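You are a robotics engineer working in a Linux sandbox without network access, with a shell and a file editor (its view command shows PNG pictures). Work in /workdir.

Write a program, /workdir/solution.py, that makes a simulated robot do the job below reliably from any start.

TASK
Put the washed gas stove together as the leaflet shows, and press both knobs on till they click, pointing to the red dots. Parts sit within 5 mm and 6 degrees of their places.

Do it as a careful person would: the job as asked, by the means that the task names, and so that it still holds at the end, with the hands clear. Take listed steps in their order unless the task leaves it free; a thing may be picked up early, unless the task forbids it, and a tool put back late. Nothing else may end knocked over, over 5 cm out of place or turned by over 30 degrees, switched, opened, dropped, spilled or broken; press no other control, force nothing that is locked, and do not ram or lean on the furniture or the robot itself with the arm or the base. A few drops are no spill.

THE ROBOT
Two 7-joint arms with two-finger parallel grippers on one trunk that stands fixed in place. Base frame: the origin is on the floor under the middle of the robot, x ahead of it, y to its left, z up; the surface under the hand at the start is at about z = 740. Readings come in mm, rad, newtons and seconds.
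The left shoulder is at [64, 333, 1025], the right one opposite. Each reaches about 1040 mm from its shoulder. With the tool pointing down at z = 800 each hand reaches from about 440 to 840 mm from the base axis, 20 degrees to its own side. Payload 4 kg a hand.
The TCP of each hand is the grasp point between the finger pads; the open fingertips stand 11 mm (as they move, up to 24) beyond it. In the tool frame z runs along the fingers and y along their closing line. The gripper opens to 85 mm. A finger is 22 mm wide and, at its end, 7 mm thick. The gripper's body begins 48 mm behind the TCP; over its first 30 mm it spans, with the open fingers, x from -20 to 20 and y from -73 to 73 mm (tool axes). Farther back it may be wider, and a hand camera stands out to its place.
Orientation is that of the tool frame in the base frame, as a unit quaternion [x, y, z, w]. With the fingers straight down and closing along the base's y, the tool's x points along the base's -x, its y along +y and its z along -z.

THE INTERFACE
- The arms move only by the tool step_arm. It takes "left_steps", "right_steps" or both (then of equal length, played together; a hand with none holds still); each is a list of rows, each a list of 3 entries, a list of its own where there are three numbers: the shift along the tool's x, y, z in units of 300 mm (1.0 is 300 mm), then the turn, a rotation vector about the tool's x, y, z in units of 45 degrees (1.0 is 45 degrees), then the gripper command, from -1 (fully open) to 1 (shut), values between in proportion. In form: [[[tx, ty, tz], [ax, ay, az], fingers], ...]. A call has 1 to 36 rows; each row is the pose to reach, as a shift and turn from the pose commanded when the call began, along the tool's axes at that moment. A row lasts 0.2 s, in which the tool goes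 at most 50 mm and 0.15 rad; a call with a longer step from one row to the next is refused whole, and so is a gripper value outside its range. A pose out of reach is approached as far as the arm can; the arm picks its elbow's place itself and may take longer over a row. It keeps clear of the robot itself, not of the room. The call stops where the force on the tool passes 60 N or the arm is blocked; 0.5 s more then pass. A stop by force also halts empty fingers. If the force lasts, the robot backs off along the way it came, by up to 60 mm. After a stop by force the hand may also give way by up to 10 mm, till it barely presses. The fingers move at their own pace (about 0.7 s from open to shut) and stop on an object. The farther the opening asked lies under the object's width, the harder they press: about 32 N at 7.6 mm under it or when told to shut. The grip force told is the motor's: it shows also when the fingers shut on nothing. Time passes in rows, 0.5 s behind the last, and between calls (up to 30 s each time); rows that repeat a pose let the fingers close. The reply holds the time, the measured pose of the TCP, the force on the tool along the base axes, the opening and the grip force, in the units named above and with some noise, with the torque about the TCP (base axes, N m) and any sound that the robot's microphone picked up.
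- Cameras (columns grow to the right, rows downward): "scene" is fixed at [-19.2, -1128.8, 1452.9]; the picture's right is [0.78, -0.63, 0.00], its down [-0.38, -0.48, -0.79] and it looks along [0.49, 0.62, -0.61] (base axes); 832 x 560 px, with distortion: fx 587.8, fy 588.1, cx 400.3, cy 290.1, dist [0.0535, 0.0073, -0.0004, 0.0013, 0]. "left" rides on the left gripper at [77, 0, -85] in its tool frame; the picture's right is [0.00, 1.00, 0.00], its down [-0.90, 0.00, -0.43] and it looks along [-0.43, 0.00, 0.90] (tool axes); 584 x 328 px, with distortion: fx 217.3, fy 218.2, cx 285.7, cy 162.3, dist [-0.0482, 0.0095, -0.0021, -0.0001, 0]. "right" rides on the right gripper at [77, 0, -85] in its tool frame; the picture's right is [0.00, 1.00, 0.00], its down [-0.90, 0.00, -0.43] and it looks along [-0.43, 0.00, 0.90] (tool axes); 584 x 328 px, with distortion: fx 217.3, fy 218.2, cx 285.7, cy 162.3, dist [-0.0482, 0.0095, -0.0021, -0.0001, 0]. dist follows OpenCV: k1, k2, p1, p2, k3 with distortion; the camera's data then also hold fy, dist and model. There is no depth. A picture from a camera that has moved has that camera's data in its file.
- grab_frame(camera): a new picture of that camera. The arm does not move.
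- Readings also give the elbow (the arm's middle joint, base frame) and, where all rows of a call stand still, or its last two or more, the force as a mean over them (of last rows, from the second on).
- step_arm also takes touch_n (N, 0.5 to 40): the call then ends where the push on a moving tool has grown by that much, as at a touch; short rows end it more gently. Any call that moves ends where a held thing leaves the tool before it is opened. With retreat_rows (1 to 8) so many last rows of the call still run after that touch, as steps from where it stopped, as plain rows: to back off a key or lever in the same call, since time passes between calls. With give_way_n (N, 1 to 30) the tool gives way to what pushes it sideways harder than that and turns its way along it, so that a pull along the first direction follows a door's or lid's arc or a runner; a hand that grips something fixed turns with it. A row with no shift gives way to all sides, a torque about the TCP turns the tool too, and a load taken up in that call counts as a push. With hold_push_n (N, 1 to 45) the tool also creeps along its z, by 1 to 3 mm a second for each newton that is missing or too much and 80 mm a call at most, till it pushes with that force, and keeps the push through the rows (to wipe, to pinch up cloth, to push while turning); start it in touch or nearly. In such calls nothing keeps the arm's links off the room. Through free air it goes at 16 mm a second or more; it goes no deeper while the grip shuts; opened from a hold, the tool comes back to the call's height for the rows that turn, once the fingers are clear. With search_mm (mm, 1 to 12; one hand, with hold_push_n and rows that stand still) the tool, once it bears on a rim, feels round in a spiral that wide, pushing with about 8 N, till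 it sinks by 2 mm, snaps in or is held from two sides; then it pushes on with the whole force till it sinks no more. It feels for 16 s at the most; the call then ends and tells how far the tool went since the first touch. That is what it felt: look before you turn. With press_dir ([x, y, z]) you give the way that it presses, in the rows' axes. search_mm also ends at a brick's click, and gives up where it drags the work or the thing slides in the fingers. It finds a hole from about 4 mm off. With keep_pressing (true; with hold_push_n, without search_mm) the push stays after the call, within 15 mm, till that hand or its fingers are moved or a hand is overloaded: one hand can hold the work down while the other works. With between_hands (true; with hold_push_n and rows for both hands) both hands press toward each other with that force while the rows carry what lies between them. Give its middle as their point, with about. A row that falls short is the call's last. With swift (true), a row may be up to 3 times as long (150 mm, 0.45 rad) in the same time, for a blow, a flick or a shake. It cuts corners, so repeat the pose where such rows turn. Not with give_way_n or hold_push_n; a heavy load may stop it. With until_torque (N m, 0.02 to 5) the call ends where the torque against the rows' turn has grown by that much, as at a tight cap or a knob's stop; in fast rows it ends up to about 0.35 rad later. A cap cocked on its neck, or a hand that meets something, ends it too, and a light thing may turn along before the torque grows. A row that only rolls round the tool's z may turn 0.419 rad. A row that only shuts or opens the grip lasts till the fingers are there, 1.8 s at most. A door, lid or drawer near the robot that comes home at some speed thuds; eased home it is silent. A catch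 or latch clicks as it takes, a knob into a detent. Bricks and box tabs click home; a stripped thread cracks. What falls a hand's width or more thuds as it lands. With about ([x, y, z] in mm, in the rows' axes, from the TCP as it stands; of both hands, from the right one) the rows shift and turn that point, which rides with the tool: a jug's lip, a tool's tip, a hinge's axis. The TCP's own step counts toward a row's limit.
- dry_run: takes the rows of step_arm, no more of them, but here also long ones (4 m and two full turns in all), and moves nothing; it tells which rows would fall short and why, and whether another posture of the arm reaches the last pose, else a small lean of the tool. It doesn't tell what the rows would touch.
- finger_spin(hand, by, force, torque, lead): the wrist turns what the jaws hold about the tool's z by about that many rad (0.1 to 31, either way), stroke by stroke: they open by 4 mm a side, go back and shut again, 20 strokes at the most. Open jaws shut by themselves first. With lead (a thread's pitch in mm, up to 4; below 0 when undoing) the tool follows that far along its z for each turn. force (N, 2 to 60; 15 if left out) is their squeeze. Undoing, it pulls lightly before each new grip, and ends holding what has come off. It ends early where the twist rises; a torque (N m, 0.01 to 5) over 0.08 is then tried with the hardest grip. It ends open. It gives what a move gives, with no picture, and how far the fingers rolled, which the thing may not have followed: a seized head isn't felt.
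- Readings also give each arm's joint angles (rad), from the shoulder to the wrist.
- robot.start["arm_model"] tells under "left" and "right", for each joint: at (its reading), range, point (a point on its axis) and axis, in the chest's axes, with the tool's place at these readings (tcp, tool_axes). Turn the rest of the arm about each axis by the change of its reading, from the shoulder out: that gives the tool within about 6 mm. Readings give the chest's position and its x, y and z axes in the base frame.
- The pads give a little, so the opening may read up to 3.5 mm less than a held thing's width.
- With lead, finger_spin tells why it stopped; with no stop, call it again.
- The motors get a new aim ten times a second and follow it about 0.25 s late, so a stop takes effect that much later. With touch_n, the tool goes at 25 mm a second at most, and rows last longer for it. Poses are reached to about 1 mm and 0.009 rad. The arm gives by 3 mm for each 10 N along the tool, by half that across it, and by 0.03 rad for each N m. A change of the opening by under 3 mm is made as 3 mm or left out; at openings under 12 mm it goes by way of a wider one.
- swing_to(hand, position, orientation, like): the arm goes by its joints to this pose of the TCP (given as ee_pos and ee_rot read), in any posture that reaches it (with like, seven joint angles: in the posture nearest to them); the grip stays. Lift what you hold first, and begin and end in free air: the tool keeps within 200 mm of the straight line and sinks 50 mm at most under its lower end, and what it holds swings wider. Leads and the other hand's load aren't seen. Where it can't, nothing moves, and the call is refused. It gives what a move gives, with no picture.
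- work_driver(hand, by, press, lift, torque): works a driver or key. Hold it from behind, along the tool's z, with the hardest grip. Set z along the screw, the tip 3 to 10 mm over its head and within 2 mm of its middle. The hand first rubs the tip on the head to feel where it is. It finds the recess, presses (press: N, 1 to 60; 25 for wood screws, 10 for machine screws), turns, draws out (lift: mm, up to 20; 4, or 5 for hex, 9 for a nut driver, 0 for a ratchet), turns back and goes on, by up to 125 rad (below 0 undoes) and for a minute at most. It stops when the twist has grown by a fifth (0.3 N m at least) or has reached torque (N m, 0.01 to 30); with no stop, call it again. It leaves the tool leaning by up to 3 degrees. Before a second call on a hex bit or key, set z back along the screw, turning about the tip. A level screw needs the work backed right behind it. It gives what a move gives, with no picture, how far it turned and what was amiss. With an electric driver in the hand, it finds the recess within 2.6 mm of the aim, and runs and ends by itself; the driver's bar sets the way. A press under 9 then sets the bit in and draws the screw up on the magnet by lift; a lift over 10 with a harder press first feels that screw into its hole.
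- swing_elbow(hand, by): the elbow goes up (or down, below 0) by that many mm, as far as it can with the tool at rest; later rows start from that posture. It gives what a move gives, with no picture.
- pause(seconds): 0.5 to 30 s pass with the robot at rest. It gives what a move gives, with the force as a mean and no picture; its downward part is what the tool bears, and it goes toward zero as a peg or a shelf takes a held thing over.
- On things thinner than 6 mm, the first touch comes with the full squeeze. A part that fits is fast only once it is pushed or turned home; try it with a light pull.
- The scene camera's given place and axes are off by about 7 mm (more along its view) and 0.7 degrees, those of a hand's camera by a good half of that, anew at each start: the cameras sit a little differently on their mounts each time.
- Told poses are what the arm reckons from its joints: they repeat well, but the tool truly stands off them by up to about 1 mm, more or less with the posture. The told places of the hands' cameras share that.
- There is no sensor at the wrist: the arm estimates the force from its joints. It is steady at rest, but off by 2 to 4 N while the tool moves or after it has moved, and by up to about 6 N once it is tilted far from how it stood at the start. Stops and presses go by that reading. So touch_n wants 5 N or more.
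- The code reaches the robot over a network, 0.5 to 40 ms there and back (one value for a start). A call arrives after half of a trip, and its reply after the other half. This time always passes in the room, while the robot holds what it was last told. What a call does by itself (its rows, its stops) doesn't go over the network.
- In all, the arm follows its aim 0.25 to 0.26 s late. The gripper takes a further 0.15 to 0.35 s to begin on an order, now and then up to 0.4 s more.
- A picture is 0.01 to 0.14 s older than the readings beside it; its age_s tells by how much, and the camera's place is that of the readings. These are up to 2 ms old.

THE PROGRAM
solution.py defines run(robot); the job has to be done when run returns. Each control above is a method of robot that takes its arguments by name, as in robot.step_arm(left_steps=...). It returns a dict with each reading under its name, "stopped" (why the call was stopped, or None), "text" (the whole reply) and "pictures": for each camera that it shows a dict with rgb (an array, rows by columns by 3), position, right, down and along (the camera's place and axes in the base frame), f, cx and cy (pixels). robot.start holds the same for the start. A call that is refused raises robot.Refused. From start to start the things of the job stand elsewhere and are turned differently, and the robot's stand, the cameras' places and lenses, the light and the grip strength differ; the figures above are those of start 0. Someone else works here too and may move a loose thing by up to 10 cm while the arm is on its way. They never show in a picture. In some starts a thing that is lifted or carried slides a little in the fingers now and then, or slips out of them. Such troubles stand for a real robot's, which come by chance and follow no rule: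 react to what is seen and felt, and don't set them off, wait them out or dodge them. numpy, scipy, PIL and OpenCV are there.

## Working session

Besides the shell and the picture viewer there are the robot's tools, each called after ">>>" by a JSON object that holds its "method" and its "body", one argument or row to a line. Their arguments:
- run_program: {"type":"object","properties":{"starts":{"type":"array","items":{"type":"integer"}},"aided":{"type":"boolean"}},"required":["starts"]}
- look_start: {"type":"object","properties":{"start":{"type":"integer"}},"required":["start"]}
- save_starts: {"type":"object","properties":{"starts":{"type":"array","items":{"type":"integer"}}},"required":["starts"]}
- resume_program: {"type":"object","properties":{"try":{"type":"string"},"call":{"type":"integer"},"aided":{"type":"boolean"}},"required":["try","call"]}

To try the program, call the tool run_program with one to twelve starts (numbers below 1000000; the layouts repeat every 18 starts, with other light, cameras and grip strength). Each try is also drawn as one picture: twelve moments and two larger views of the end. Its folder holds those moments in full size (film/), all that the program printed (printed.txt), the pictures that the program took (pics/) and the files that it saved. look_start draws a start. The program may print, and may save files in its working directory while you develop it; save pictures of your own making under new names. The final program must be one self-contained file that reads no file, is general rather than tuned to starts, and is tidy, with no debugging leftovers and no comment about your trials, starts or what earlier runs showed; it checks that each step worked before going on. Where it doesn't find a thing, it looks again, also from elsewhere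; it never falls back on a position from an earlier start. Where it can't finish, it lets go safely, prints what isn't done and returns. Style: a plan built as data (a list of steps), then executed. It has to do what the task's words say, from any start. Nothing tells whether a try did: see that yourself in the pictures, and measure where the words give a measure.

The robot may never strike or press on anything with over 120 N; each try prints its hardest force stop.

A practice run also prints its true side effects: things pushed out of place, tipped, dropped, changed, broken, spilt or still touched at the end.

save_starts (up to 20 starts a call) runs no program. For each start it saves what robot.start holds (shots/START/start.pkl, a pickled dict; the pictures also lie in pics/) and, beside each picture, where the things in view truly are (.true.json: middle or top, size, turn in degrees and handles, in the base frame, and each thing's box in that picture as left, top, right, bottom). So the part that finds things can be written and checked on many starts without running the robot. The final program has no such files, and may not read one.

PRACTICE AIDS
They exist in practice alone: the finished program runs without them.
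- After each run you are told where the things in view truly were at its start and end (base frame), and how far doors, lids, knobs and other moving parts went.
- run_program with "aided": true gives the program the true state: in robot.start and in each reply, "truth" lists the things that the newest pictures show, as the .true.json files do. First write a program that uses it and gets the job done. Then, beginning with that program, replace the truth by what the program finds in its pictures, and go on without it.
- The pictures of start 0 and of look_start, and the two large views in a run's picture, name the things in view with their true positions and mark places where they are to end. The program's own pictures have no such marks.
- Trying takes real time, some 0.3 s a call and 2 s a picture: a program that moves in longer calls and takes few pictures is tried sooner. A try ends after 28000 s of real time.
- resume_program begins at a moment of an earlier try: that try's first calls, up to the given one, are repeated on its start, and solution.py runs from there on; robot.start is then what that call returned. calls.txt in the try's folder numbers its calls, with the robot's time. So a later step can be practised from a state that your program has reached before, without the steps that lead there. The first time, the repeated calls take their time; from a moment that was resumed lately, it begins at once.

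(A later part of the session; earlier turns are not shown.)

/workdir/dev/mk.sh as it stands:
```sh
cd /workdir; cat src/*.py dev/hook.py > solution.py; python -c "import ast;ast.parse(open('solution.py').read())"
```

>>> {"method": "run_program", "body": {
  "starts": [320,321,322,323,324,325,326,327,328,329,330,331]
}}

```text
start 320: the program ran to its end; ended at 528 s after 306 calls; force stops 0; side effects: none; picture: runs/031_start320/film.png
truly, at the start (base frame, mm): gas stove middle [450.0, -351.0, 784.0], turned -90.0 degrees; drip tray middle [389.0, -727.0, 750.0], turned -41.0 degrees; large burner head middle [494.0, -866.0, 757.0], turned -41.0 degrees; large brass burner cap middle [383.0, -863.0, 754.0], turned -41.0 degrees; pan support middle [575.0, -730.0, 770.0], turned -41.0 degrees; drip tray middle [445.0, -14.0, 750.0], turned -39.0 degrees; small burner head middle [524.0, 140.0, 757.0], turned -39.0 degrees; small brass burner cap middle [416.0, 119.0, 754.0], turned -39.0 degrees; pan support middle [628.0, 21.0, 770.0], turned -39.0 degrees; stove knob middle [599.0, -864.0, 756.0], turned -61.0 degrees; stove knob middle [628.0, 157.0, 756.0], turned -109.0 degrees; blue tray middle [493.0, -781.0, 745.0], turned -86.0 degrees; leaflet middle [715.0, -328.0, 873.0], turned -90.0 degrees; light blue tray middle [538.0, 56.0, 745.0], turned -84.0 degrees
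truly, at the end (base frame, mm): gas stove middle [450.0, -351.0, 784.0], turned -90.0 degrees; drip tray middle [475.0, -465.0, 821.0], turned -41.0 degrees; large burner head middle [474.0, -216.0, 830.0], turned -41.0 degrees; large brass burner cap middle [474.0, -215.0, 847.0], turned -42.0 degrees; pan support middle [475.0, -465.0, 841.0], turned -46.0 degrees; drip tray middle [475.0, -216.0, 821.0], turned -39.0 degrees; small burner head middle [474.0, -466.0, 830.0], turned -39.0 degrees; small brass burner cap middle [473.0, -467.0, 847.0], turned -39.0 degrees; pan support middle [475.0, -215.0, 841.0], turned -45.0 degrees; stove knob middle [352.0, -386.0, 829.0], turned -90.0 degrees; stove knob middle [352.0, -296.0, 829.0], turned -90.0 degrees; blue glass cloth middle [381.0, 327.0, 760.0], its own corners [[422.0, 265.0, 753.0], [351.0, 303.0, 741.0], [343.0, 368.0, 741.0], [437.0, 340.0, 757.0]], 21% lying open; leaflet middle [715.0, -328.0, 873.0], turned -90.0 degrees; red dishcloth middle [529.0, 338.0, 757.0], its own corners [[539.0, 346.0, 741.0], [503.0, 308.0, 741.0], [513.0, 406.0, 755.0], [588.0, 378.0, 741.0]], 21% lying open; blue tray middle [493.0, -781.0, 745.0], turned -86.0 degrees
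The stove is put together.

start 321: the program ran to its end; ended at 519 s after 304 calls; force stops 0; side effects: none; picture: runs/031_start321/film.png
truly, at the start (base frame, mm): gas stove middle [450.0, -451.0, 784.0], turned -90.0 degrees; drip tray middle [350.0, -804.0, 750.0], turned -46.0 degrees; large burner head middle [442.0, -951.0, 757.0], turned -46.0 degrees; large brass burner cap middle [333.0, -939.0, 754.0], turned -46.0 degrees; pan support middle [534.0, -822.0, 770.0], turned -46.0 degrees; drip tray middle [382.0, -80.0, 750.0], turned -44.0 degrees; small burner head middle [474.0, 67.0, 757.0], turned -44.0 degrees; small brass burner cap middle [364.0, 55.0, 754.0], turned -44.0 degrees; pan support middle [566.0, -61.0, 770.0], turned -44.0 degrees; stove knob middle [547.0, -957.0, 756.0], turned -66.0 degrees; stove knob middle [579.0, 74.0, 756.0], turned -114.0 degrees; light blue tray middle [481.0, -18.0, 745.0], turned -89.0 degrees; red dishcloth middle [529.0, 238.0, 757.0], its own corners [[539.0, 246.0, 741.0], [503.0, 208.0, 741.0], [513.0, 306.0, 755.0], [588.0, 278.0, 741.0]], 21% lying open; green tea towel middle [690.0, 219.0, 760.0], its own corners [[761.0, 229.0, 741.0], [648.0, 242.0, 741.0], [670.0, 144.0, 755.0], [745.0, 129.0, 743.0]], 17% lying open; blue glass cloth middle [381.0, 227.0, 760.0], its own corners [[422.0, 165.0, 753.0], [351.0, 203.0, 741.0], [343.0, 268.0, 741.0], [437.0, 240.0, 757.0]], 21% lying open
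truly, at the end (base frame, mm): gas stove middle [450.0, -451.0, 784.0], turned -90.0 degrees; drip tray middle [476.0, -565.0, 821.0], turned -44.0 degrees; large burner head middle [475.0, -316.0, 830.0], turned -31.0 degrees; large brass burner cap middle [475.0, -316.0, 847.0], turned -46.0 degrees; pan support middle [477.0, -566.0, 841.0], turned -45.0 degrees; drip tray middle [475.0, -316.0, 821.0], turned -44.0 degrees; small burner head middle [475.0, -567.0, 830.0], turned -44.0 degrees; small brass burner cap middle [474.0, -568.0, 847.0], turned -44.0 degrees; pan support middle [476.0, -316.0, 841.0], turned -45.0 degrees; stove knob middle [352.0, -486.0, 829.0], turned -90.0 degrees; stove knob middle [352.0, -396.0, 829.0], turned -90.0 degrees; blue glass cloth middle [381.0, 227.0, 760.0], its own corners [[422.0, 165.0, 753.0], [351.0, 203.0, 741.0], [343.0, 268.0, 741.0], [437.0, 240.0, 757.0]], 21% lying open; leaflet middle [735.0, -442.0, 873.0], turned -91.0 degrees; red dishcloth middle [529.0, 238.0, 757.0], its own corners [[539.0, 246.0, 741.0], [503.0, 208.0, 741.0], [513.0, 306.0, 755.0], [588.0, 278.0, 741.0]], 21% lying open; blue tray middle [449.0, -866.0, 745.0], turned -91.0 degrees
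The stove is put together.

start 322: the program ran to its end; ended at 527 s after 310 calls; force stops 0; side effects: none; picture: runs/031_start322/film.png
truly, at the start (base frame, mm): gas stove middle [500.0, -400.0, 784.0], turned -90.0 degrees; drip tray middle [418.0, -750.0, 750.0], turned -41.0 degrees; large burner head middle [522.0, -889.0, 757.0], turned -41.0 degrees; large brass burner cap middle [411.0, -886.0, 754.0], turned -41.0 degrees; pan support middle [603.0, -753.0, 770.0], turned -41.0 degrees; drip tray middle [507.0, -40.0, 750.0], turned -46.0 degrees; small burner head middle [606.0, 103.0, 757.0], turned -46.0 degrees; small brass burner cap middle [496.0, 95.0, 754.0], turned -46.0 degrees; pan support middle [692.0, -30.0, 770.0], turned -46.0 degrees; stove knob middle [627.0, -887.0, 756.0], turned -61.0 degrees; stove knob middle [711.0, 105.0, 756.0], turned -116.0 degrees; leaflet middle [797.0, -400.0, 873.0], turned -90.0 degrees; blue tray middle [521.0, -803.0, 745.0], turned -86.0 degrees; light blue tray middle [609.0, 17.0, 745.0], turned -91.0 degrees
truly, at the end (base frame, mm): gas stove middle [500.0, -400.0, 784.0], turned -90.0 degrees; drip tray middle [524.0, -516.0, 821.0], turned -41.0 degrees; large burner head middle [525.0, -266.0, 830.0], turned -27.0 degrees; large brass burner cap middle [524.0, -265.0, 847.0], turned -41.0 degrees; pan support middle [525.0, -516.0, 841.0], turned -45.0 degrees; drip tray middle [525.0, -266.0, 821.0], turned -47.0 degrees; small burner head middle [524.0, -516.0, 830.0], turned -47.0 degrees; small brass burner cap middle [523.0, -517.0, 847.0], turned -46.0 degrees; pan support middle [525.0, -265.0, 841.0], turned -45.0 degrees; stove knob middle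 [402.0, -436.0, 829.0], turned -90.0 degrees; stove knob middle [402.0, -346.0, 829.0], turned -90.0 degrees; blue glass cloth middle [431.0, 278.0, 760.0], its own corners [[472.0, 216.0, 753.0], [401.0, 253.0, 741.0], [393.0, 319.0, 741.0], [487.0, 290.0, 757.0]], 21% lying open; leaflet middle [797.0, -400.0, 873.0], turned -90.0 degrees; blue tray middle [521.0, -804.0, 745.0], turned -86.0 degrees; red dishcloth middle [579.0, 288.0, 757.0], its own corners [[589.0, 296.0, 741.0], [553.0, 258.0, 741.0], [563.0, 356.0, 755.0], [638.0, 328.0, 741.0]], 21% lying open
The stove is put together.

start 323: the program ran to its end; ended at 510 s after 303 calls; force stops 0; side effects: none; picture: runs/031_start323/film.png
truly, at the start (base frame, mm): gas stove middle [450.0, -350.0, 784.0], turned -90.0 degrees; drip tray middle [440.0, -682.0, 750.0], turned -50.0 degrees; large burner head middle [521.0, -835.0, 757.0], turned -50.0 degrees; large brass burner cap middle [413.0, -815.0, 754.0], turned -50.0 degrees; pan support middle [623.0, -714.0, 770.0], turned -50.0 degrees; drip tray middle [378.0, 20.0, 750.0], turned -43.0 degrees; small burner head middle [468.0, 168.0, 757.0], turned -43.0 degrees; small brass burner cap middle [359.0, 155.0, 754.0], turned -43.0 degrees; pan support middle [562.0, 41.0, 770.0], turned -43.0 degrees; stove knob middle [625.0, -850.0, 756.0], turned -70.0 degrees; stove knob middle [573.0, 177.0, 756.0], turned -113.0 degrees; light blue tray middle [476.0, 84.0, 745.0], turned -88.0 degrees; blue tray middle [534.0, -751.0, 745.0], turned -95.0 degrees; leaflet middle [734.0, -336.0, 873.0], turned -85.0 degrees
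truly, at the end (base frame, mm): gas stove middle [450.0, -350.0, 784.0], turned -90.0 degrees; drip tray middle [475.0, -466.0, 821.0], turned -51.0 degrees; large burner head middle [474.0, -215.0, 830.0], turned -51.0 degrees; large brass burner cap middle [473.0, -215.0, 847.0], turned -50.0 degrees; pan support middle [477.0, -466.0, 841.0], turned -45.0 degrees; drip tray middle [475.0, -216.0, 821.0], turned -43.0 degrees; small burner head middle [474.0, -466.0, 830.0], turned -43.0 degrees; small brass burner cap middle [474.0, -467.0, 847.0], turned -43.0 degrees; pan support middle [476.0, -216.0, 841.0], turned -45.0 degrees; stove knob middle [352.0, -386.0, 829.0], turned -90.0 degrees; stove knob middle [352.0, -296.0, 829.0], turned -90.0 degrees; blue glass cloth middle [381.0, 327.0, 760.0], its own corners [[422.0, 266.0, 753.0], [350.0, 303.0, 741.0], [343.0, 368.0, 741.0], [437.0, 340.0, 757.0]], 21% lying open; leaflet middle [734.0, -336.0, 873.0], turned -85.0 degrees; red dishcloth middle [529.0, 338.0, 757.0], its own corners [[539.0, 346.0, 741.0], [503.0, 308.0, 741.0], [513.0, 406.0, 755.0], [588.0, 378.0, 741.0]], 21% lying open; blue tray middle [534.0, -751.0, 745.0], turned -95.0 degrees
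The stove is put together.

start 324: the program ran to its end; ended at 533 s after 316 calls; force stops 0; side effects: none; picture: runs/031_start324/film.png
truly, at the start (base frame, mm): gas stove middle [450.0, -351.0, 784.0], turned -90.0 degrees; drip tray middle [383.0, -742.0, 750.0], turned -32.0 degrees; large burner head middle [509.0, -861.0, 757.0], turned -32.0 degrees; large brass burner cap middle [399.0, -877.0, 754.0], turned -32.0 degrees; pan support middle [566.0, -714.0, 770.0], turned -32.0 degrees; drip tray middle [419.0, 16.0, 750.0], turned -46.0 degrees; small burner head middle [518.0, 159.0, 757.0], turned -46.0 degrees; small brass burner cap middle [407.0, 152.0, 754.0], turned -46.0 degrees; pan support middle [605.0, 27.0, 770.0], turned -46.0 degrees; stove knob middle [612.0, -842.0, 756.0], turned -52.0 degrees; stove knob middle [623.0, 162.0, 756.0], turned -116.0 degrees; light blue tray middle [521.0, 74.0, 745.0], turned -91.0 degrees
truly, at the end (base frame, mm): gas stove middle [450.0, -351.0, 784.0], turned -90.0 degrees; drip tray middle [475.0, -465.0, 821.0], turned -32.0 degrees; large burner head middle [475.0, -216.0, 830.0], turned -31.0 degrees; large brass burner cap middle [474.0, -216.0, 847.0], turned -31.0 degrees; pan support middle [475.0, -465.0, 841.0], turned -45.0 degrees; drip tray middle [475.0, -216.0, 821.0], turned -46.0 degrees; small burner head middle [474.0, -466.0, 830.0], turned -52.0 degrees; small brass burner cap middle [474.0, -466.0, 847.0], turned -47.0 degrees; pan support middle [475.0, -216.0, 841.0], turned -45.0 degrees; stove knob middle [352.0, -386.0, 829.0], turned -90.0 degrees; stove knob middle [352.0, -296.0, 829.0], turned -90.0 degrees; blue glass cloth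 middle [381.0, 327.0, 760.0], its own corners [[422.0, 265.0, 753.0], [351.0, 303.0, 741.0], [343.0, 368.0, 741.0], [437.0, 340.0, 757.0]], 21% lying open; leaflet middle [730.0, -366.0, 873.0], turned -87.0 degrees; red dishcloth middle [529.0, 338.0, 757.0], its own corners [[539.0, 346.0, 741.0], [503.0, 308.0, 741.0], [513.0, 406.0, 755.0], [588.0, 378.0, 741.0]], 21% lying open; blue tray middle [494.0, -777.0, 745.0], turned -77.0 degrees
The stove is put together.

start 325: the program ran to its end; ended at 540 s after 322 calls; force stops 0; side effects: none; picture: runs/031_start325/film.png
truly, at the start (base frame, mm): gas stove middle [450.0, -350.0, 784.0], turned -90.0 degrees; drip tray middle [420.0, -683.0, 750.0], turned -58.0 degrees; large burner head middle [480.0, -846.0, 757.0], turned -58.0 degrees; large brass burner cap middle [375.0, -811.0, 754.0], turned -58.0 degrees; pan support middle [597.0, -739.0, 770.0], turned -58.0 degrees; drip tray middle [396.0, -7.0, 750.0], turned -41.0 degrees; small burner head middle [482.0, 144.0, 757.0], turned -41.0 degrees; small brass burner cap middle [373.0, 127.0, 754.0], turned -41.0 degrees; pan support middle [580.0, 20.0, 770.0], turned -41.0 degrees; stove knob middle [582.0, -874.0, 756.0], turned -78.0 degrees; stove knob middle [587.0, 155.0, 756.0], turned -111.0 degrees; light blue tray middle [493.0, 59.0, 745.0], turned -86.0 degrees; blue tray middle [504.0, -764.0, 745.0], turned -103.0 degrees; leaflet middle [710.0, -332.0, 873.0], turned -89.0 degrees
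truly, at the end (base frame, mm): gas stove middle [450.0, -350.0, 784.0], turned -90.0 degrees; drip tray middle [476.0, -466.0, 821.0], turned -59.0 degrees; large burner head middle [475.0, -217.0, 830.0], turned -59.0 degrees; large brass burner cap middle [475.0, -218.0, 847.0], turned -58.0 degrees; pan support middle [476.0, -466.0, 841.0], turned -45.0 degrees; drip tray middle [476.0, -216.0, 821.0], turned -41.0 degrees; small burner head middle [475.0, -467.0, 830.0], turned -42.0 degrees; small brass burner cap middle [475.0, -468.0, 847.0], turned -41.0 degrees; pan support middle [477.0, -216.0, 841.0], turned -45.0 degrees; stove knob middle [352.0, -386.0, 829.0], turned -89.0 degrees; stove knob middle [352.0, -296.0, 829.0], turned -91.0 degrees; blue glass cloth middle [381.0, 327.0, 760.0], its own corners [[422.0, 266.0, 753.0], [350.0, 303.0, 741.0], [343.0, 368.0, 741.0], [437.0, 340.0, 757.0]], 21% lying open; leaflet middle [710.0, -332.0, 873.0], turned -89.0 degrees; red dishcloth middle [529.0, 338.0, 757.0], its own corners [[539.0, 346.0, 741.0], [503.0, 308.0, 741.0], [513.0, 406.0, 755.0], [588.0, 378.0, 741.0]], 21% lying open; blue tray middle [504.0, -764.0, 745.0], turned -103.0 degrees
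The stove is put together.

start 326: the program ran to its end; ended at 534 s after 319 calls; force stops 0; side effects: none; picture: runs/031_start326/film.png
truly, at the start (base frame, mm): gas stove middle [450.0, -350.0, 784.0], turned -90.0 degrees; drip tray middle [332.0, -748.0, 750.0], turned -28.0 degrees; large burner head middle [466.0, -858.0, 757.0], turned -28.0 degrees; large brass burner cap middle [359.0, -881.0, 754.0], turned -28.0 degrees; pan support middle [513.0, -707.0, 770.0], turned -28.0 degrees; drip tray middle [386.0, 0.0, 750.0], turned -47.0 degrees; small burner head middle [486.0, 141.0, 757.0], turned -47.0 degrees; small brass burner cap middle [376.0, 135.0, 754.0], turned -47.0 degrees; pan support middle [572.0, 8.0, 770.0], turned -47.0 degrees; stove knob middle [568.0, -831.0, 756.0], turned -48.0 degrees; stove knob middle [591.0, 143.0, 756.0], turned -117.0 degrees; blue tray middle [446.0, -775.0, 745.0], turned -73.0 degrees; light blue tray middle [488.0, 56.0, 745.0], turned -92.0 degrees
truly, at the end (base frame, mm): gas stove middle [450.0, -350.0, 784.0], turned -90.0 degrees; drip tray middle [475.0, -466.0, 821.0], turned -28.0 degrees; large burner head middle [474.0, -216.0, 830.0], turned -28.0 degrees; large brass burner cap middle [474.0, -216.0, 847.0], turned -27.0 degrees; pan support middle [476.0, -466.0, 841.0], turned -45.0 degrees; drip tray middle [474.0, -217.0, 821.0], turned -47.0 degrees; small burner head middle [475.0, -467.0, 830.0], turned -47.0 degrees; small brass burner cap middle [474.0, -468.0, 847.0], turned -47.0 degrees; pan support middle [475.0, -216.0, 841.0], turned -45.0 degrees; stove knob middle [352.0, -386.0, 829.0], turned -90.0 degrees; stove knob middle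 [352.0, -296.0, 829.0], turned -90.0 degrees; blue glass cloth middle [381.0, 327.0, 760.0], its own corners [[422.0, 266.0, 753.0], [350.0, 303.0, 741.0], [343.0, 368.0, 741.0], [437.0, 340.0, 757.0]], 21% lying open; leaflet middle [722.0, -354.0, 873.0], turned -86.0 degrees; red dishcloth middle [529.0, 338.0, 757.0], its own corners [[539.0, 346.0, 741.0], [503.0, 308.0, 741.0], [513.0, 406.0, 755.0], [588.0, 378.0, 741.0]], 21% lying open; blue tray middle [446.0, -775.0, 745.0], turned -73.0 degrees
The stove is put together.

start 327: the program ran to its end; ended at 495 s after 290 calls; force stops 0; side effects: none; picture: runs/031_start327/film.png
truly, at the start (base frame, mm): gas stove middle [400.0, -351.0, 784.0], turned -90.0 degrees; drip tray middle [327.0, -698.0, 750.0], turned -49.0 degrees; large burner head middle [411.0, -850.0, 757.0], turned -49.0 degrees; large brass burner cap middle [302.0, -832.0, 754.0], turned -49.0 degrees; pan support middle [510.0, -727.0, 770.0], turned -49.0 degrees; drip tray middle [351.0, 6.0, 750.0], turned -43.0 degrees; small burner head middle [441.0, 154.0, 757.0], turned -43.0 degrees; small brass burner cap middle [331.0, 141.0, 754.0], turned -43.0 degrees; pan support middle [535.0, 27.0, 770.0], turned -43.0 degrees; stove knob middle [515.0, -863.0, 756.0], turned -69.0 degrees; stove knob middle [546.0, 163.0, 756.0], turned -113.0 degrees; light blue tray middle [449.0, 70.0, 745.0], turned -88.0 degrees; blue tray middle [422.0, -765.0, 745.0], turned -94.0 degrees; leaflet middle [698.0, -349.0, 873.0], turned -89.0 degrees
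truly, at the end (base frame, mm): gas stove middle [400.0, -351.0, 784.0], turned -90.0 degrees; drip tray middle [425.0, -466.0, 821.0], turned -48.0 degrees; large burner head middle [424.0, -216.0, 830.0], turned -49.0 degrees; large brass burner cap middle [424.0, -216.0, 847.0], turned -49.0 degrees; pan support middle [425.0, -467.0, 841.0], turned -45.0 degrees; drip tray middle [424.0, -216.0, 821.0], turned -44.0 degrees; small burner head middle [424.0, -466.0, 830.0], turned -43.0 degrees; small brass burner cap middle [424.0, -467.0, 847.0], turned -43.0 degrees; pan support middle [426.0, -216.0, 841.0], turned -45.0 degrees; stove knob middle [302.0, -386.0, 829.0], turned -90.0 degrees; stove knob middle [302.0, -296.0, 829.0], turned -90.0 degrees; blue glass cloth middle [331.0, 327.0, 760.0], its own corners [[372.0, 265.0, 753.0], [301.0, 303.0, 741.0], [293.0, 368.0, 741.0], [387.0, 340.0, 757.0]], 21% lying open; red dishcloth middle [479.0, 338.0, 757.0], its own corners [[489.0, 346.0, 741.0], [453.0, 308.0, 741.0], [463.0, 406.0, 755.0], [538.0, 378.0, 741.0]], 21% lying open; leaflet middle [698.0, -349.0, 873.0], turned -89.0 degrees; blue tray middle [422.0, -765.0, 745.0], turned -94.0 degrees
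The stove is put together.

start 328: the program ran to its end; ended at 519 s after 305 calls; force stops 0; side effects: none; picture: runs/031_start328/film.png
truly, at the start (base frame, mm): gas stove middle [500.0, -350.0, 784.0], turned -90.0 degrees; drip tray middle [452.0, -677.0, 750.0], turned -50.0 degrees; large burner head middle [534.0, -830.0, 757.0], turned -50.0 degrees; large brass burner cap middle [425.0, -810.0, 754.0], turned -50.0 degrees; pan support middle [635.0, -709.0, 770.0], turned -50.0 degrees; drip tray middle [429.0, 7.0, 750.0], turned -44.0 degrees; small burner head middle [521.0, 155.0, 757.0], turned -44.0 degrees; small brass burner cap middle [411.0, 142.0, 754.0], turned -44.0 degrees; pan support middle [614.0, 27.0, 770.0], turned -44.0 degrees; stove knob middle [638.0, -845.0, 756.0], turned -70.0 degrees; stove knob middle [626.0, 162.0, 756.0], turned -114.0 degrees; light blue tray middle [528.0, 70.0, 745.0], turned -89.0 degrees
truly, at the end (base frame, mm): gas stove middle [500.0, -350.0, 784.0], turned -90.0 degrees; drip tray middle [526.0, -466.0, 821.0], turned -51.0 degrees; large burner head middle [525.0, -216.0, 830.0], turned -50.0 degrees; large brass burner cap middle [525.0, -217.0, 847.0], turned -51.0 degrees; pan support middle [526.0, -466.0, 841.0], turned -45.0 degrees; drip tray middle [526.0, -215.0, 821.0], turned -43.0 degrees; small burner head middle [524.0, -466.0, 830.0], turned -44.0 degrees; small brass burner cap middle [525.0, -466.0, 847.0], turned -44.0 degrees; pan support middle [525.0, -216.0, 841.0], turned -45.0 degrees; stove knob middle [402.0, -386.0, 829.0], turned -90.0 degrees; stove knob middle [402.0, -296.0, 829.0], turned -90.0 degrees; blue glass cloth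 middle [431.0, 328.0, 760.0], its own corners [[472.0, 266.0, 753.0], [400.0, 303.0, 741.0], [393.0, 369.0, 741.0], [487.0, 340.0, 757.0]], 21% lying open; blue tray middle [547.0, -746.0, 745.0], turned -95.0 degrees; leaflet middle [794.0, -332.0, 873.0], turned -90.0 degrees; red dishcloth middle [579.0, 338.0, 757.0], its own corners [[589.0, 346.0, 741.0], [553.0, 308.0, 741.0], [563.0, 406.0, 755.0], [638.0, 378.0, 741.0]], 21% lying open
The stove is put together.

start 329: the program ran to its end; ended at 541 s after 324 calls; force stops 0; side effects: none; picture: runs/031_start329/film.png
truly, at the start (base frame, mm): gas stove middle [450.0, -351.0, 784.0], turned -90.0 degrees; drip tray middle [407.0, -678.0, 750.0], turned -49.0 degrees; large burner head middle [493.0, -829.0, 757.0], turned -49.0 degrees; large brass burner cap middle [384.0, -812.0, 754.0], turned -49.0 degrees; pan support middle [591.0, -705.0, 770.0], turned -49.0 degrees; drip tray middle [495.0, -25.0, 750.0], turned -41.0 degrees; small burner head middle [579.0, 127.0, 757.0], turned -41.0 degrees; small brass burner cap middle [470.0, 109.0, 754.0], turned -41.0 degrees; pan support middle [678.0, 4.0, 770.0], turned -41.0 degrees; stove knob middle [597.0, -840.0, 756.0], turned -69.0 degrees; stove knob middle [683.0, 140.0, 756.0], turned -111.0 degrees; light blue tray middle [590.0, 43.0, 745.0], turned -86.0 degrees; blue tray middle [503.0, -744.0, 745.0], turned -94.0 degrees; leaflet middle [747.0, -360.0, 873.0], turned -89.0 degrees
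truly, at the end (base frame, mm): gas stove middle [450.0, -351.0, 784.0], turned -90.0 degrees; drip tray middle [476.0, -466.0, 821.0], turned -49.0 degrees; large burner head middle [475.0, -216.0, 830.0], turned -48.0 degrees; large brass burner cap middle [474.0, -215.0, 847.0], turned -49.0 degrees; pan support middle [475.0, -465.0, 841.0], turned -45.0 degrees; drip tray middle [475.0, -216.0, 821.0], turned -40.0 degrees; small burner head middle [474.0, -466.0, 830.0], turned -41.0 degrees; small brass burner cap middle [474.0, -466.0, 847.0], turned -41.0 degrees; pan support middle [474.0, -215.0, 841.0], turned -45.0 degrees; stove knob middle [352.0, -386.0, 829.0], turned -90.0 degrees; stove knob middle [352.0, -296.0, 829.0], turned -90.0 degrees; blue glass cloth middle [381.0, 327.0, 760.0], its own corners [[422.0, 265.0, 753.0], [351.0, 303.0, 741.0], [343.0, 368.0, 741.0], [437.0, 340.0, 757.0]], 21% lying open; red dishcloth middle [529.0, 338.0, 757.0], its own corners [[539.0, 346.0, 741.0], [503.0, 308.0, 741.0], [513.0, 406.0, 755.0], [588.0, 378.0, 741.0]], 21% lying open; leaflet middle [747.0, -360.0, 873.0], turned -89.0 degrees; blue tray middle [503.0, -744.0, 745.0], turned -94.0 degrees
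The stove is put together.

start 330: the program ran to its end; ended at 655 s after 356 calls; force stops 0; side effects: none; picture: runs/031_start330/film.png
truly, at the start (base frame, mm): gas stove middle [400.0, -350.0, 784.0], turned -90.0 degrees; drip tray middle [368.0, -686.0, 750.0], turned -52.0 degrees; large burner head middle [446.0, -840.0, 757.0], turned -52.0 degrees; large brass burner cap middle [337.0, -818.0, 754.0], turned -52.0 degrees; pan support middle [550.0, -722.0, 770.0], turned -52.0 degrees; drip tray middle [452.0, -19.0, 750.0], turned -38.0 degrees; small burner head middle [530.0, 136.0, 757.0], turned -38.0 degrees; small brass burner cap middle [421.0, 113.0, 754.0], turned -38.0 degrees; pan support middle [634.0, 17.0, 770.0], turned -38.0 degrees; stove knob middle [549.0, -857.0, 756.0], turned -72.0 degrees; stove knob middle [633.0, 153.0, 756.0], turned -108.0 degrees; light blue tray middle [544.0, 52.0, 745.0], turned -83.0 degrees; leaflet middle [678.0, -357.0, 873.0], turned -94.0 degrees
truly, at the end (base frame, mm): gas stove middle [400.0, -350.0, 784.0], turned -90.0 degrees; drip tray middle [425.0, -466.0, 821.0], turned -52.0 degrees; large burner head middle [424.0, -217.0, 830.0], turned -58.0 degrees; large brass burner cap middle [424.0, -217.0, 847.0], turned -52.0 degrees; pan support middle [425.0, -467.0, 841.0], turned -45.0 degrees; drip tray middle [425.0, -216.0, 821.0], turned -34.0 degrees; small burner head middle [425.0, -466.0, 830.0], turned -39.0 degrees; small brass burner cap middle [424.0, -467.0, 847.0], turned -37.0 degrees; pan support middle [425.0, -215.0, 841.0], turned -45.0 degrees; stove knob middle [302.0, -386.0, 829.0], turned -90.0 degrees; stove knob middle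 [302.0, -296.0, 829.0], turned -89.0 degrees; blue glass cloth middle [331.0, 327.0, 760.0], its own corners [[372.0, 265.0, 753.0], [300.0, 303.0, 741.0], [293.0, 368.0, 741.0], [387.0, 340.0, 757.0]], 21% lying open; red dishcloth middle [479.0, 338.0, 757.0], its own corners [[489.0, 346.0, 741.0], [453.0, 308.0, 741.0], [463.0, 406.0, 755.0], [538.0, 378.0, 741.0]], 21% lying open; leaflet middle [678.0, -357.0, 873.0], turned -94.0 degrees; blue tray middle [460.0, -757.0, 745.0], turned -97.0 degrees
fit the large burner head on the left: the arm was stopped: stopped in row 7 (right hand): the held thing left the tool; the commanded pose is now the measured one
fit the pan support on the left: the arm was stopped: stopped in row 6 (right hand): the held thing left the tool; the commanded pose is now the measured one
The stove is put together.

start 331: the program ran to its end; ended at 587 s after 325 calls; force stops 0; side effects: none; picture: runs/031_start331/film.png
truly, at the start (base frame, mm): gas stove middle [450.0, -400.0, 784.0], turned -90.0 degrees; drip tray middle [371.0, -788.0, 750.0], turned -32.0 degrees; large burner head middle [497.0, -907.0, 757.0], turned -32.0 degrees; large brass burner cap middle [387.0, -922.0, 754.0], turned -32.0 degrees; pan support middle [555.0, -760.0, 770.0], turned -32.0 degrees; drip tray middle [436.0, -42.0, 750.0], turned -42.0 degrees; small burner head middle [525.0, 107.0, 757.0], turned -42.0 degrees; small brass burner cap middle [415.0, 93.0, 754.0], turned -42.0 degrees; pan support middle [620.0, -18.0, 770.0], turned -42.0 degrees; stove knob middle [600.0, -888.0, 756.0], turned -52.0 degrees; stove knob middle [629.0, 117.0, 756.0], turned -112.0 degrees; light blue tray middle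 [534.0, 23.0, 745.0], turned -87.0 degrees; leaflet middle [720.0, -380.0, 873.0], turned -85.0 degrees
truly, at the end (base frame, mm): gas stove middle [450.0, -400.0, 784.0], turned -90.0 degrees; drip tray middle [475.0, -516.0, 821.0], turned -32.0 degrees; large burner head middle [474.0, -266.0, 830.0], turned -17.0 degrees; large brass burner cap middle [474.0, -266.0, 847.0], turned -30.0 degrees; pan support middle [476.0, -516.0, 841.0], turned -45.0 degrees; drip tray middle [475.0, -266.0, 821.0], turned -42.0 degrees; small burner head middle [475.0, -517.0, 830.0], turned -42.0 degrees; small brass burner cap middle [474.0, -518.0, 847.0], turned -43.0 degrees; pan support middle [476.0, -266.0, 841.0], turned -45.0 degrees; stove knob middle [352.0, -436.0, 829.0], turned -90.0 degrees; stove knob middle [352.0, -346.0, 829.0], turned -90.0 degrees; blue glass cloth middle [381.0, 277.0, 760.0], its own corners [[422.0, 216.0, 753.0], [351.0, 253.0, 741.0], [343.0, 318.0, 741.0], [437.0, 290.0, 757.0]], 21% lying open; leaflet middle [720.0, -380.0, 873.0], turned -85.0 degrees; red dishcloth middle [529.0, 288.0, 757.0], its own corners [[539.0, 296.0, 741.0], [503.0, 258.0, 741.0], [513.0, 356.0, 755.0], [588.0, 328.0, 741.0]], 21% lying open; blue tray middle [482.0, -823.0, 745.0], turned -77.0 degrees
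fit the large burner cap on the left: the fingers missed the large burner cap
The stove is put together.
```

View /workdir/runs/031_start330/film.png

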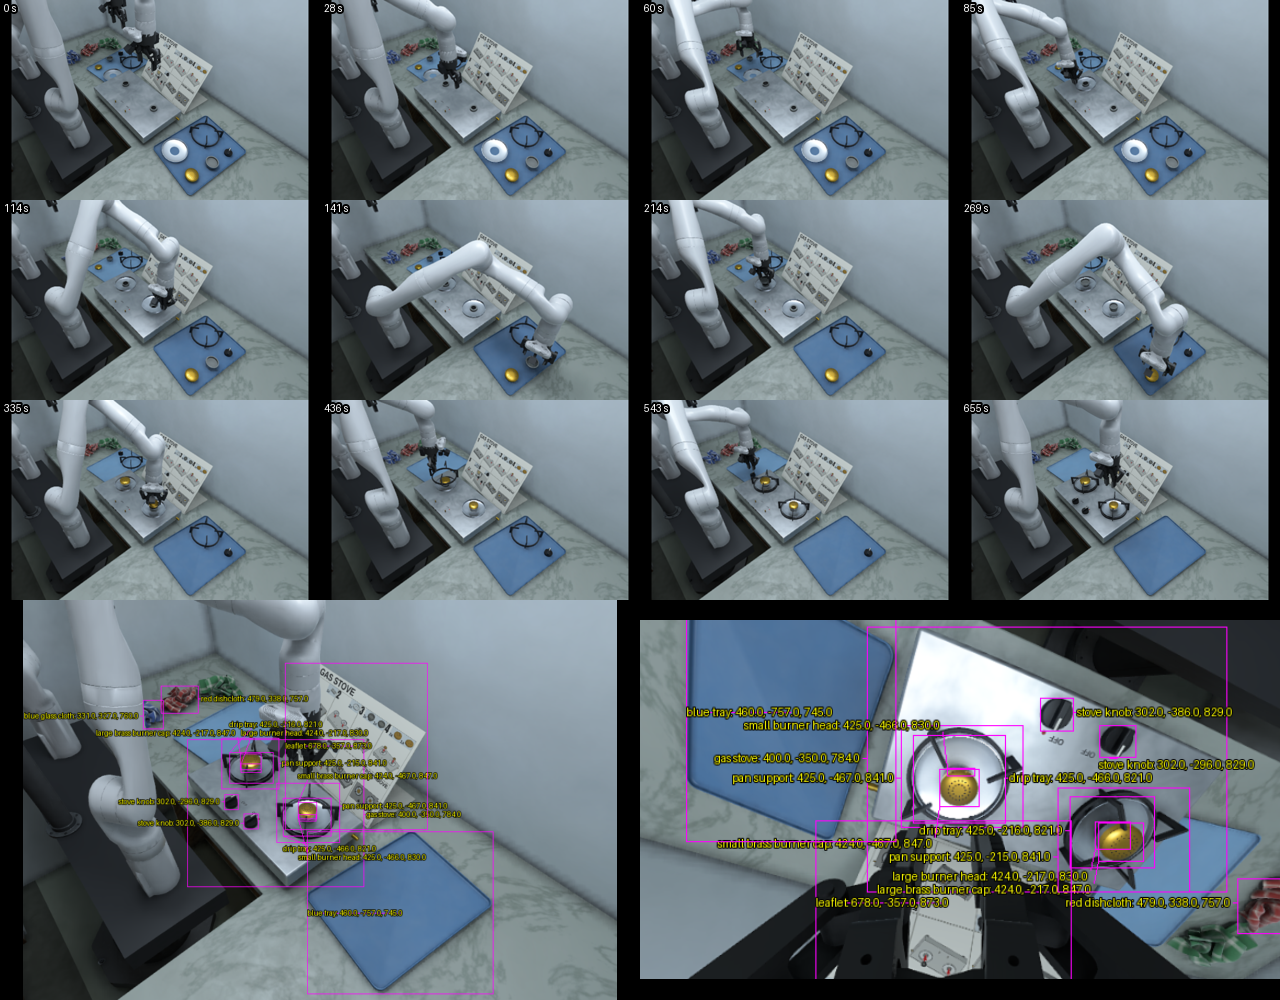

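```bash
cd /workdir; ls runs/031_start330 runs/031_start330/film; head -5 runs/031_start330/calls.txt; grep -n "left the tool\|thud" runs/031_start330/calls.txt | head
```

```text
runs/031_start330:
calls.txt
film
film.png
pics
printed.txt
solution.py

runs/031_start330/film:
00_0s.png
01_28s.png
02_60s.png
03_85s.png
04_114s.png
05_141s.png
06_214s.png
07_269s.png
08_335s.png
09_436s.png
10_543s.png
11_655s.png
1 4.3 s step_arm
2 5.8 s step_arm
3 5.8 s grab_frame
4 12.2 s step_arm
5 12.2 s grab_frame
```

```bash
cd /workdir && sh dev/mk.sh && sed -i 's/^NDROP=.*/NDROP={k:1 for k in KINDS}; PATIENCE=4/' dev/drop.py && cat dev/drop.py >> solution.py && tail -22 solution.py
```

```text
_travel=Job.travel
def travel(self,goal):
    if RND[0] is None: RND[0]=random.Random(repr(self.arm.robot.start['right_ee_pos']))
    L=self.load
    if L and sys._getframe(1).f_code.co_name=='place' and DROPS.get((L.kind,len(self.fitted)),0)<NDROP.get(L.kind,0):
        DROPS[L.kind,len(self.fitted)]=DROPS.get((L.kind,len(self.fitted)),0)+1
        poses,last=[],self.arm.pose
        for g in self.route(goal): poses+=interpolate(last,[g],30,7.5)+[g]; last=g
        k=RND[0].randrange(1,len(poses)+1); poses=poses[:k+2]; poses+=[poses[-1]]*2
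        if len(poses)>22: self.arm.play(poses[:-22]); poses=poses[-22:]
        rows=self.arm._steps(poses)['right_steps']
        for r in rows[-4:]: r[2]=1-2*min(85,L.grip.width+10)/85
        self.arm.reply=self.arm.robot.step_arm(right_steps=rows); log('DROP',L.kind.name,k,'at',poses[-3].p,self.arm.reply.get('heard'))
        self.arm.fingers(0); DROPPED[0]=L.kind
        raise Mishap('dropped')
    return _travel(self,goal)
Job.travel=travel; DROPPED=[None]
def _rest(s,r,*a):
    if DROPPED[0]:
        log('REST',[(t['centre'],t['tilt'],t['foot_top_z']) for t in TRUTH[0] or [] if TN.get(t['name']) is DROPPED[0]]); DROPPED[0]=None

NDROP={k:1 for k in KINDS}; PATIENCE=4
```

>>> {"method": "run_program", "body": {
  "starts": [3,8,13,16]
}}

```text
start 3: the program ran to its end; ended at 1218 s after 587 calls; force stops 0; side effects: none; picture: runs/032_start3/film.png
truly, at the start (base frame, mm): gas stove middle [400.0, -351.0, 784.0], turned -90.0 degrees; drip tray middle [327.0, -698.0, 750.0], turned -49.0 degrees; large burner head middle [411.0, -850.0, 757.0], turned -49.0 degrees; large brass burner cap middle [302.0, -832.0, 754.0], turned -49.0 degrees; pan support middle [510.0, -727.0, 770.0], turned -49.0 degrees; drip tray middle [351.0, 6.0, 750.0], turned -43.0 degrees; small burner head middle [441.0, 154.0, 757.0], turned -43.0 degrees; small brass burner cap middle [331.0, 141.0, 754.0], turned -43.0 degrees; pan support middle [535.0, 27.0, 770.0], turned -43.0 degrees; stove knob middle [515.0, -863.0, 756.0], turned -69.0 degrees; stove knob middle [546.0, 163.0, 756.0], turned -113.0 degrees; blue tray middle [422.0, -765.0, 745.0], turned -94.0 degrees; light blue tray middle [449.0, 70.0, 745.0], turned -88.0 degrees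; leaflet middle [698.0, -349.0, 873.0], turned -89.0 degrees
truly, at the end (base frame, mm): gas stove middle [400.0, -350.0, 784.0], turned -90.0 degrees; drip tray middle [425.0, -466.0, 821.0], turned -50.0 degrees; large burner head middle [424.0, -215.0, 830.0], turned -68.0 degrees; large brass burner cap middle [424.0, -215.0, 847.0], turned -6.0 degrees; pan support middle [425.0, -466.0, 841.0], turned -45.0 degrees; drip tray middle [425.0, -214.0, 821.0], turned -36.0 degrees; small burner head middle [424.0, -466.0, 830.0], turned -7.0 degrees; small brass burner cap middle [424.0, -467.0, 847.0], turned -46.0 degrees; pan support middle [425.0, -214.0, 841.0], turned -45.0 degrees; stove knob middle [515.0, -863.0, 756.0], turned -69.0 degrees; stove knob middle [302.0, -296.0, 829.0], turned -90.0 degrees; blue glass cloth middle [331.0, 327.0, 760.0], its own corners [[372.0, 265.0, 753.0], [301.0, 303.0, 741.0], [293.0, 368.0, 741.0], [387.0, 340.0, 757.0]], 21% lying open; red dishcloth middle [479.0, 338.0, 757.0], its own corners [[489.0, 346.0, 741.0], [453.0, 308.0, 741.0], [463.0, 406.0, 755.0], [538.0, 378.0, 741.0]], 21% lying open; leaflet middle [698.0, -349.0, 873.0], turned -89.0 degrees; blue tray middle [422.0, -766.0, 745.0], turned -94.0 degrees
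fit the drip tray on the left: dropped
fit the drip tray on the right: dropped
fit the drip tray on the right: the fingers missed the drip tray
fit the large burner head on the left: dropped
fit the small burner head on the right: dropped
fit the small burner head on the right: the small burner head is no longer where it was
fit the large burner cap on the left: dropped
fit the small burner cap on the right: dropped
fit the pan support on the left: dropped
fit the pan support on the right: dropped
fit the knob on the left: dropped
fit the knob on the right: the arm fell short of its goal
fit the knob on the right: the arm fell short of its goal
fit the knob on the right: the arm fell short of its goal
fit the knob on the right: the arm fell short of its goal
Not done: fit the knob on the right; check the large burner cap on the left; check the small burner cap on the right; check the pan support on the left; check the pan support on the right; check the knob on the left; check the knob on the right

start 8: the program ran to its end; ended at 651 s after 265 calls; force stops 0; side effects: none; picture: runs/032_start8/film.png
truly, at the start (base frame, mm): gas stove middle [400.0, -401.0, 784.0], turned -90.0 degrees; drip tray middle [288.0, -794.0, 750.0], turned -28.0 degrees; large burner head middle [421.0, -904.0, 757.0], turned -28.0 degrees; large brass burner cap middle [313.0, -927.0, 754.0], turned -28.0 degrees; pan support middle [469.0, -754.0, 770.0], turned -28.0 degrees; drip tray middle [403.0, -27.0, 750.0], turned -48.0 degrees; small burner head middle [506.0, 113.0, 757.0], turned -48.0 degrees; small brass burner cap middle [396.0, 109.0, 754.0], turned -48.0 degrees; pan support middle [589.0, -22.0, 770.0], turned -48.0 degrees; stove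 knob middle [523.0, -878.0, 756.0], turned -48.0 degrees; stove knob middle [611.0, 112.0, 756.0], turned -118.0 degrees; light blue tray middle [506.0, 27.0, 745.0], turned -93.0 degrees; leaflet middle [678.0, -397.0, 873.0], turned -91.0 degrees
truly, at the end (base frame, mm): gas stove middle [400.0, -400.0, 784.0], turned -90.0 degrees; drip tray middle [425.0, -515.0, 821.0], turned -29.0 degrees; large burner head middle [424.0, -266.0, 830.0], turned -35.0 degrees; pan support middle [469.0, -754.0, 770.0], turned -28.0 degrees; drip tray middle [425.0, -265.0, 821.0], turned -44.0 degrees; small burner head middle [526.0, -100.0, 765.0], turned 61.0 degrees; small brass burner cap middle [396.0, 109.0, 754.0], turned -48.0 degrees; pan support middle [589.0, -22.0, 770.0], turned -48.0 degrees; stove knob middle [523.0, -879.0, 756.0], turned -48.0 degrees; stove knob middle [611.0, 112.0, 756.0], turned -118.0 degrees; blue glass cloth middle [331.0, 277.0, 760.0], its own corners [[372.0, 215.0, 753.0], [301.0, 253.0, 741.0], [293.0, 318.0, 741.0], [387.0, 290.0, 757.0]], 21% lying open; red dishcloth middle [479.0, 288.0, 757.0], its own corners [[489.0, 296.0, 741.0], [453.0, 258.0, 741.0], [463.0, 356.0, 755.0], [538.0, 328.0, 741.0]], 21% lying open; leaflet middle [678.0, -397.0, 873.0], turned -91.0 degrees; blue tray middle [401.0, -822.0, 745.0], turned -73.0 degrees
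fit the drip tray on the left: dropped
fit the drip tray on the right: dropped
fit the large burner head on the left: dropped
fit the small burner head on the right: dropped
fit the small burner head on the right: the small burner head is not to be seen
Not done: fit the small burner head on the right; fit the large burner cap on the left; fit the small burner cap on the right; fit the pan support on the left; fit the pan support on the right; fit the knob on the left; fit the knob on the right; check the large burner cap on the left; check the small burner cap on the right; check the pan support on the left; check the pan support on the right; check the knob on the left; check the knob on the right

start 13: the program ran to its end; ended at 1191 s after 598 calls; force stops 0; side effects: stove grate0 was dropped, not set down; stove crown small was dropped, not set down; stove head small was dropped, not set down; picture: runs/032_start13/film.png
truly, at the start (base frame, mm): gas stove middle [450.0, -351.0, 784.0], turned -90.0 degrees; drip tray middle [378.0, -698.0, 750.0], turned -42.0 degrees; large burner head middle [480.0, -838.0, 757.0], turned -42.0 degrees; large brass burner cap middle [370.0, -834.0, 754.0], turned -42.0 degrees; pan support middle [563.0, -703.0, 770.0], turned -42.0 degrees; drip tray middle [484.0, -17.0, 750.0], turned -40.0 degrees; small burner head middle [565.0, 136.0, 757.0], turned -40.0 degrees; small brass burner cap middle [456.0, 116.0, 754.0], turned -40.0 degrees; pan support middle [667.0, 15.0, 770.0], turned -40.0 degrees; stove knob middle [585.0, -837.0, 756.0], turned -62.0 degrees; stove knob middle [669.0, 151.0, 756.0], turned -110.0 degrees; light blue tray middle [578.0, 52.0, 745.0], turned -85.0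 degrees; blue tray middle [481.0, -753.0, 745.0], turned -87.0 degrees; leaflet middle [712.0, -337.0, 873.0], turned -84.0 degrees
truly, at the end (base frame, mm): gas stove middle [450.0, -350.0, 784.0], turned -90.0 degrees; drip tray middle [475.0, -466.0, 821.0], turned -32.0 degrees; large burner head middle [474.0, -217.0, 830.0], turned -60.0 degrees; large brass burner cap middle [473.0, -217.0, 847.0], turned -42.0 degrees; pan support middle [476.0, -466.0, 841.0], turned -45.0 degrees; drip tray middle [475.0, -216.0, 821.0], turned -41.0 degrees; small burner head middle [475.0, -466.0, 830.0], turned -3.0 degrees; small brass burner cap middle [475.0, -466.0, 851.0], turned 141.0 degrees; pan support middle [476.0, -216.0, 841.0], turned -45.0 degrees; stove knob middle [352.0, -386.0, 829.0], turned -90.0 degrees; stove knob middle [352.0, -296.0, 829.0], turned -90.0 degrees; blue glass cloth middle [381.0, 327.0, 760.0], its own corners [[422.0, 265.0, 753.0], [351.0, 303.0, 741.0], [343.0, 368.0, 741.0], [437.0, 340.0, 757.0]], 21% lying open; leaflet middle [712.0, -337.0, 873.0], turned -84.0 degrees; red dishcloth middle [529.0, 338.0, 757.0], its own corners [[539.0, 346.0, 741.0], [503.0, 308.0, 741.0], [513.0, 406.0, 755.0], [588.0, 378.0, 741.0]], 21% lying open; blue tray middle [481.0, -753.0, 745.0], turned -87.0 degrees
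fit the drip tray on the left: dropped
fit the drip tray on the right: dropped
fit the large burner head on the left: dropped
fit the small burner head on the right: dropped
fit the large burner cap on the left: dropped
fit the small burner cap on the right: dropped
fit the pan support on the left: dropped
fit the pan support on the right: dropped
fit the knob on the left: dropped
fit the knob on the right: dropped
The stove is put together.

start 16: the program ran to its end; ended at 1202 s after 546 calls; force stops 0; side effects: none; picture: runs/032_start16/film.png
truly, at the start (base frame, mm): gas stove middle [500.0, -400.0, 784.0], turned -90.0 degrees; drip tray middle [418.0, -750.0, 750.0], turned -41.0 degrees; large burner head middle [522.0, -889.0, 757.0], turned -41.0 degrees; large brass burner cap middle [411.0, -886.0, 754.0], turned -41.0 degrees; pan support middle [603.0, -753.0, 770.0], turned -41.0 degrees; drip tray middle [507.0, -40.0, 750.0], turned -46.0 degrees; small burner head middle [606.0, 103.0, 757.0], turned -46.0 degrees; small brass burner cap middle [496.0, 95.0, 754.0], turned -46.0 degrees; pan support middle [692.0, -30.0, 770.0], turned -46.0 degrees; stove knob middle [627.0, -887.0, 756.0], turned -61.0 degrees; stove knob middle [711.0, 105.0, 756.0], turned -116.0 degrees; light blue tray middle [609.0, 17.0, 745.0], turned -91.0 degrees; blue tray middle [521.0, -803.0, 745.0], turned -86.0 degrees
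truly, at the end (base frame, mm): gas stove middle [500.0, -400.0, 784.0], turned -90.0 degrees; drip tray middle [524.0, -515.0, 821.0], turned -43.0 degrees; large burner head middle [524.0, -266.0, 830.0], turned -29.0 degrees; large brass burner cap middle [524.0, -266.0, 847.0], turned -38.0 degrees; pan support middle [525.0, -265.0, 841.0], turned -45.0 degrees; drip tray middle [525.0, -265.0, 821.0], turned -46.0 degrees; small burner head middle [525.0, -515.0, 830.0], turned -10.0 degrees; small brass burner cap middle [524.0, -515.0, 847.0], turned -169.0 degrees; pan support middle [571.0, -23.0, 770.0], turned 43.0 degrees; stove knob middle [627.0, -887.0, 756.0], turned -61.0 degrees; stove knob middle [711.0, 105.0, 756.0], turned -116.0 degrees; blue glass cloth middle [431.0, 278.0, 760.0], its own corners [[472.0, 216.0, 753.0], [401.0, 253.0, 741.0], [393.0, 319.0, 741.0], [487.0, 290.0, 757.0]], 21% lying open; leaflet middle [797.0, -400.0, 873.0], turned -90.0 degrees; blue tray middle [521.0, -804.0, 745.0], turned -86.0 degrees; red dishcloth middle [579.0, 288.0, 757.0], its own corners [[589.0, 296.0, 741.0], [553.0, 258.0, 741.0], [563.0, 356.0, 755.0], [638.0, 328.0, 741.0]], 21% lying open
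fit the drip tray on the left: dropped
fit the drip tray on the right: dropped
fit the large burner head on the left: dropped
fit the small burner head on the right: dropped
fit the large burner cap on the left: dropped
fit the small burner cap on the right: dropped
fit the pan support on the left: dropped
fit the pan support on the right: the fingers missed the pan support
fit the pan support on the right: the pan support is not to be seen
Not done: fit the pan support on the right; fit the knob on the left; fit the knob on the right; check the large burner cap on the left; check the small burner cap on the right; check the pan support on the left; check the pan support on the right; check the knob on the left; check the knob on the right
```

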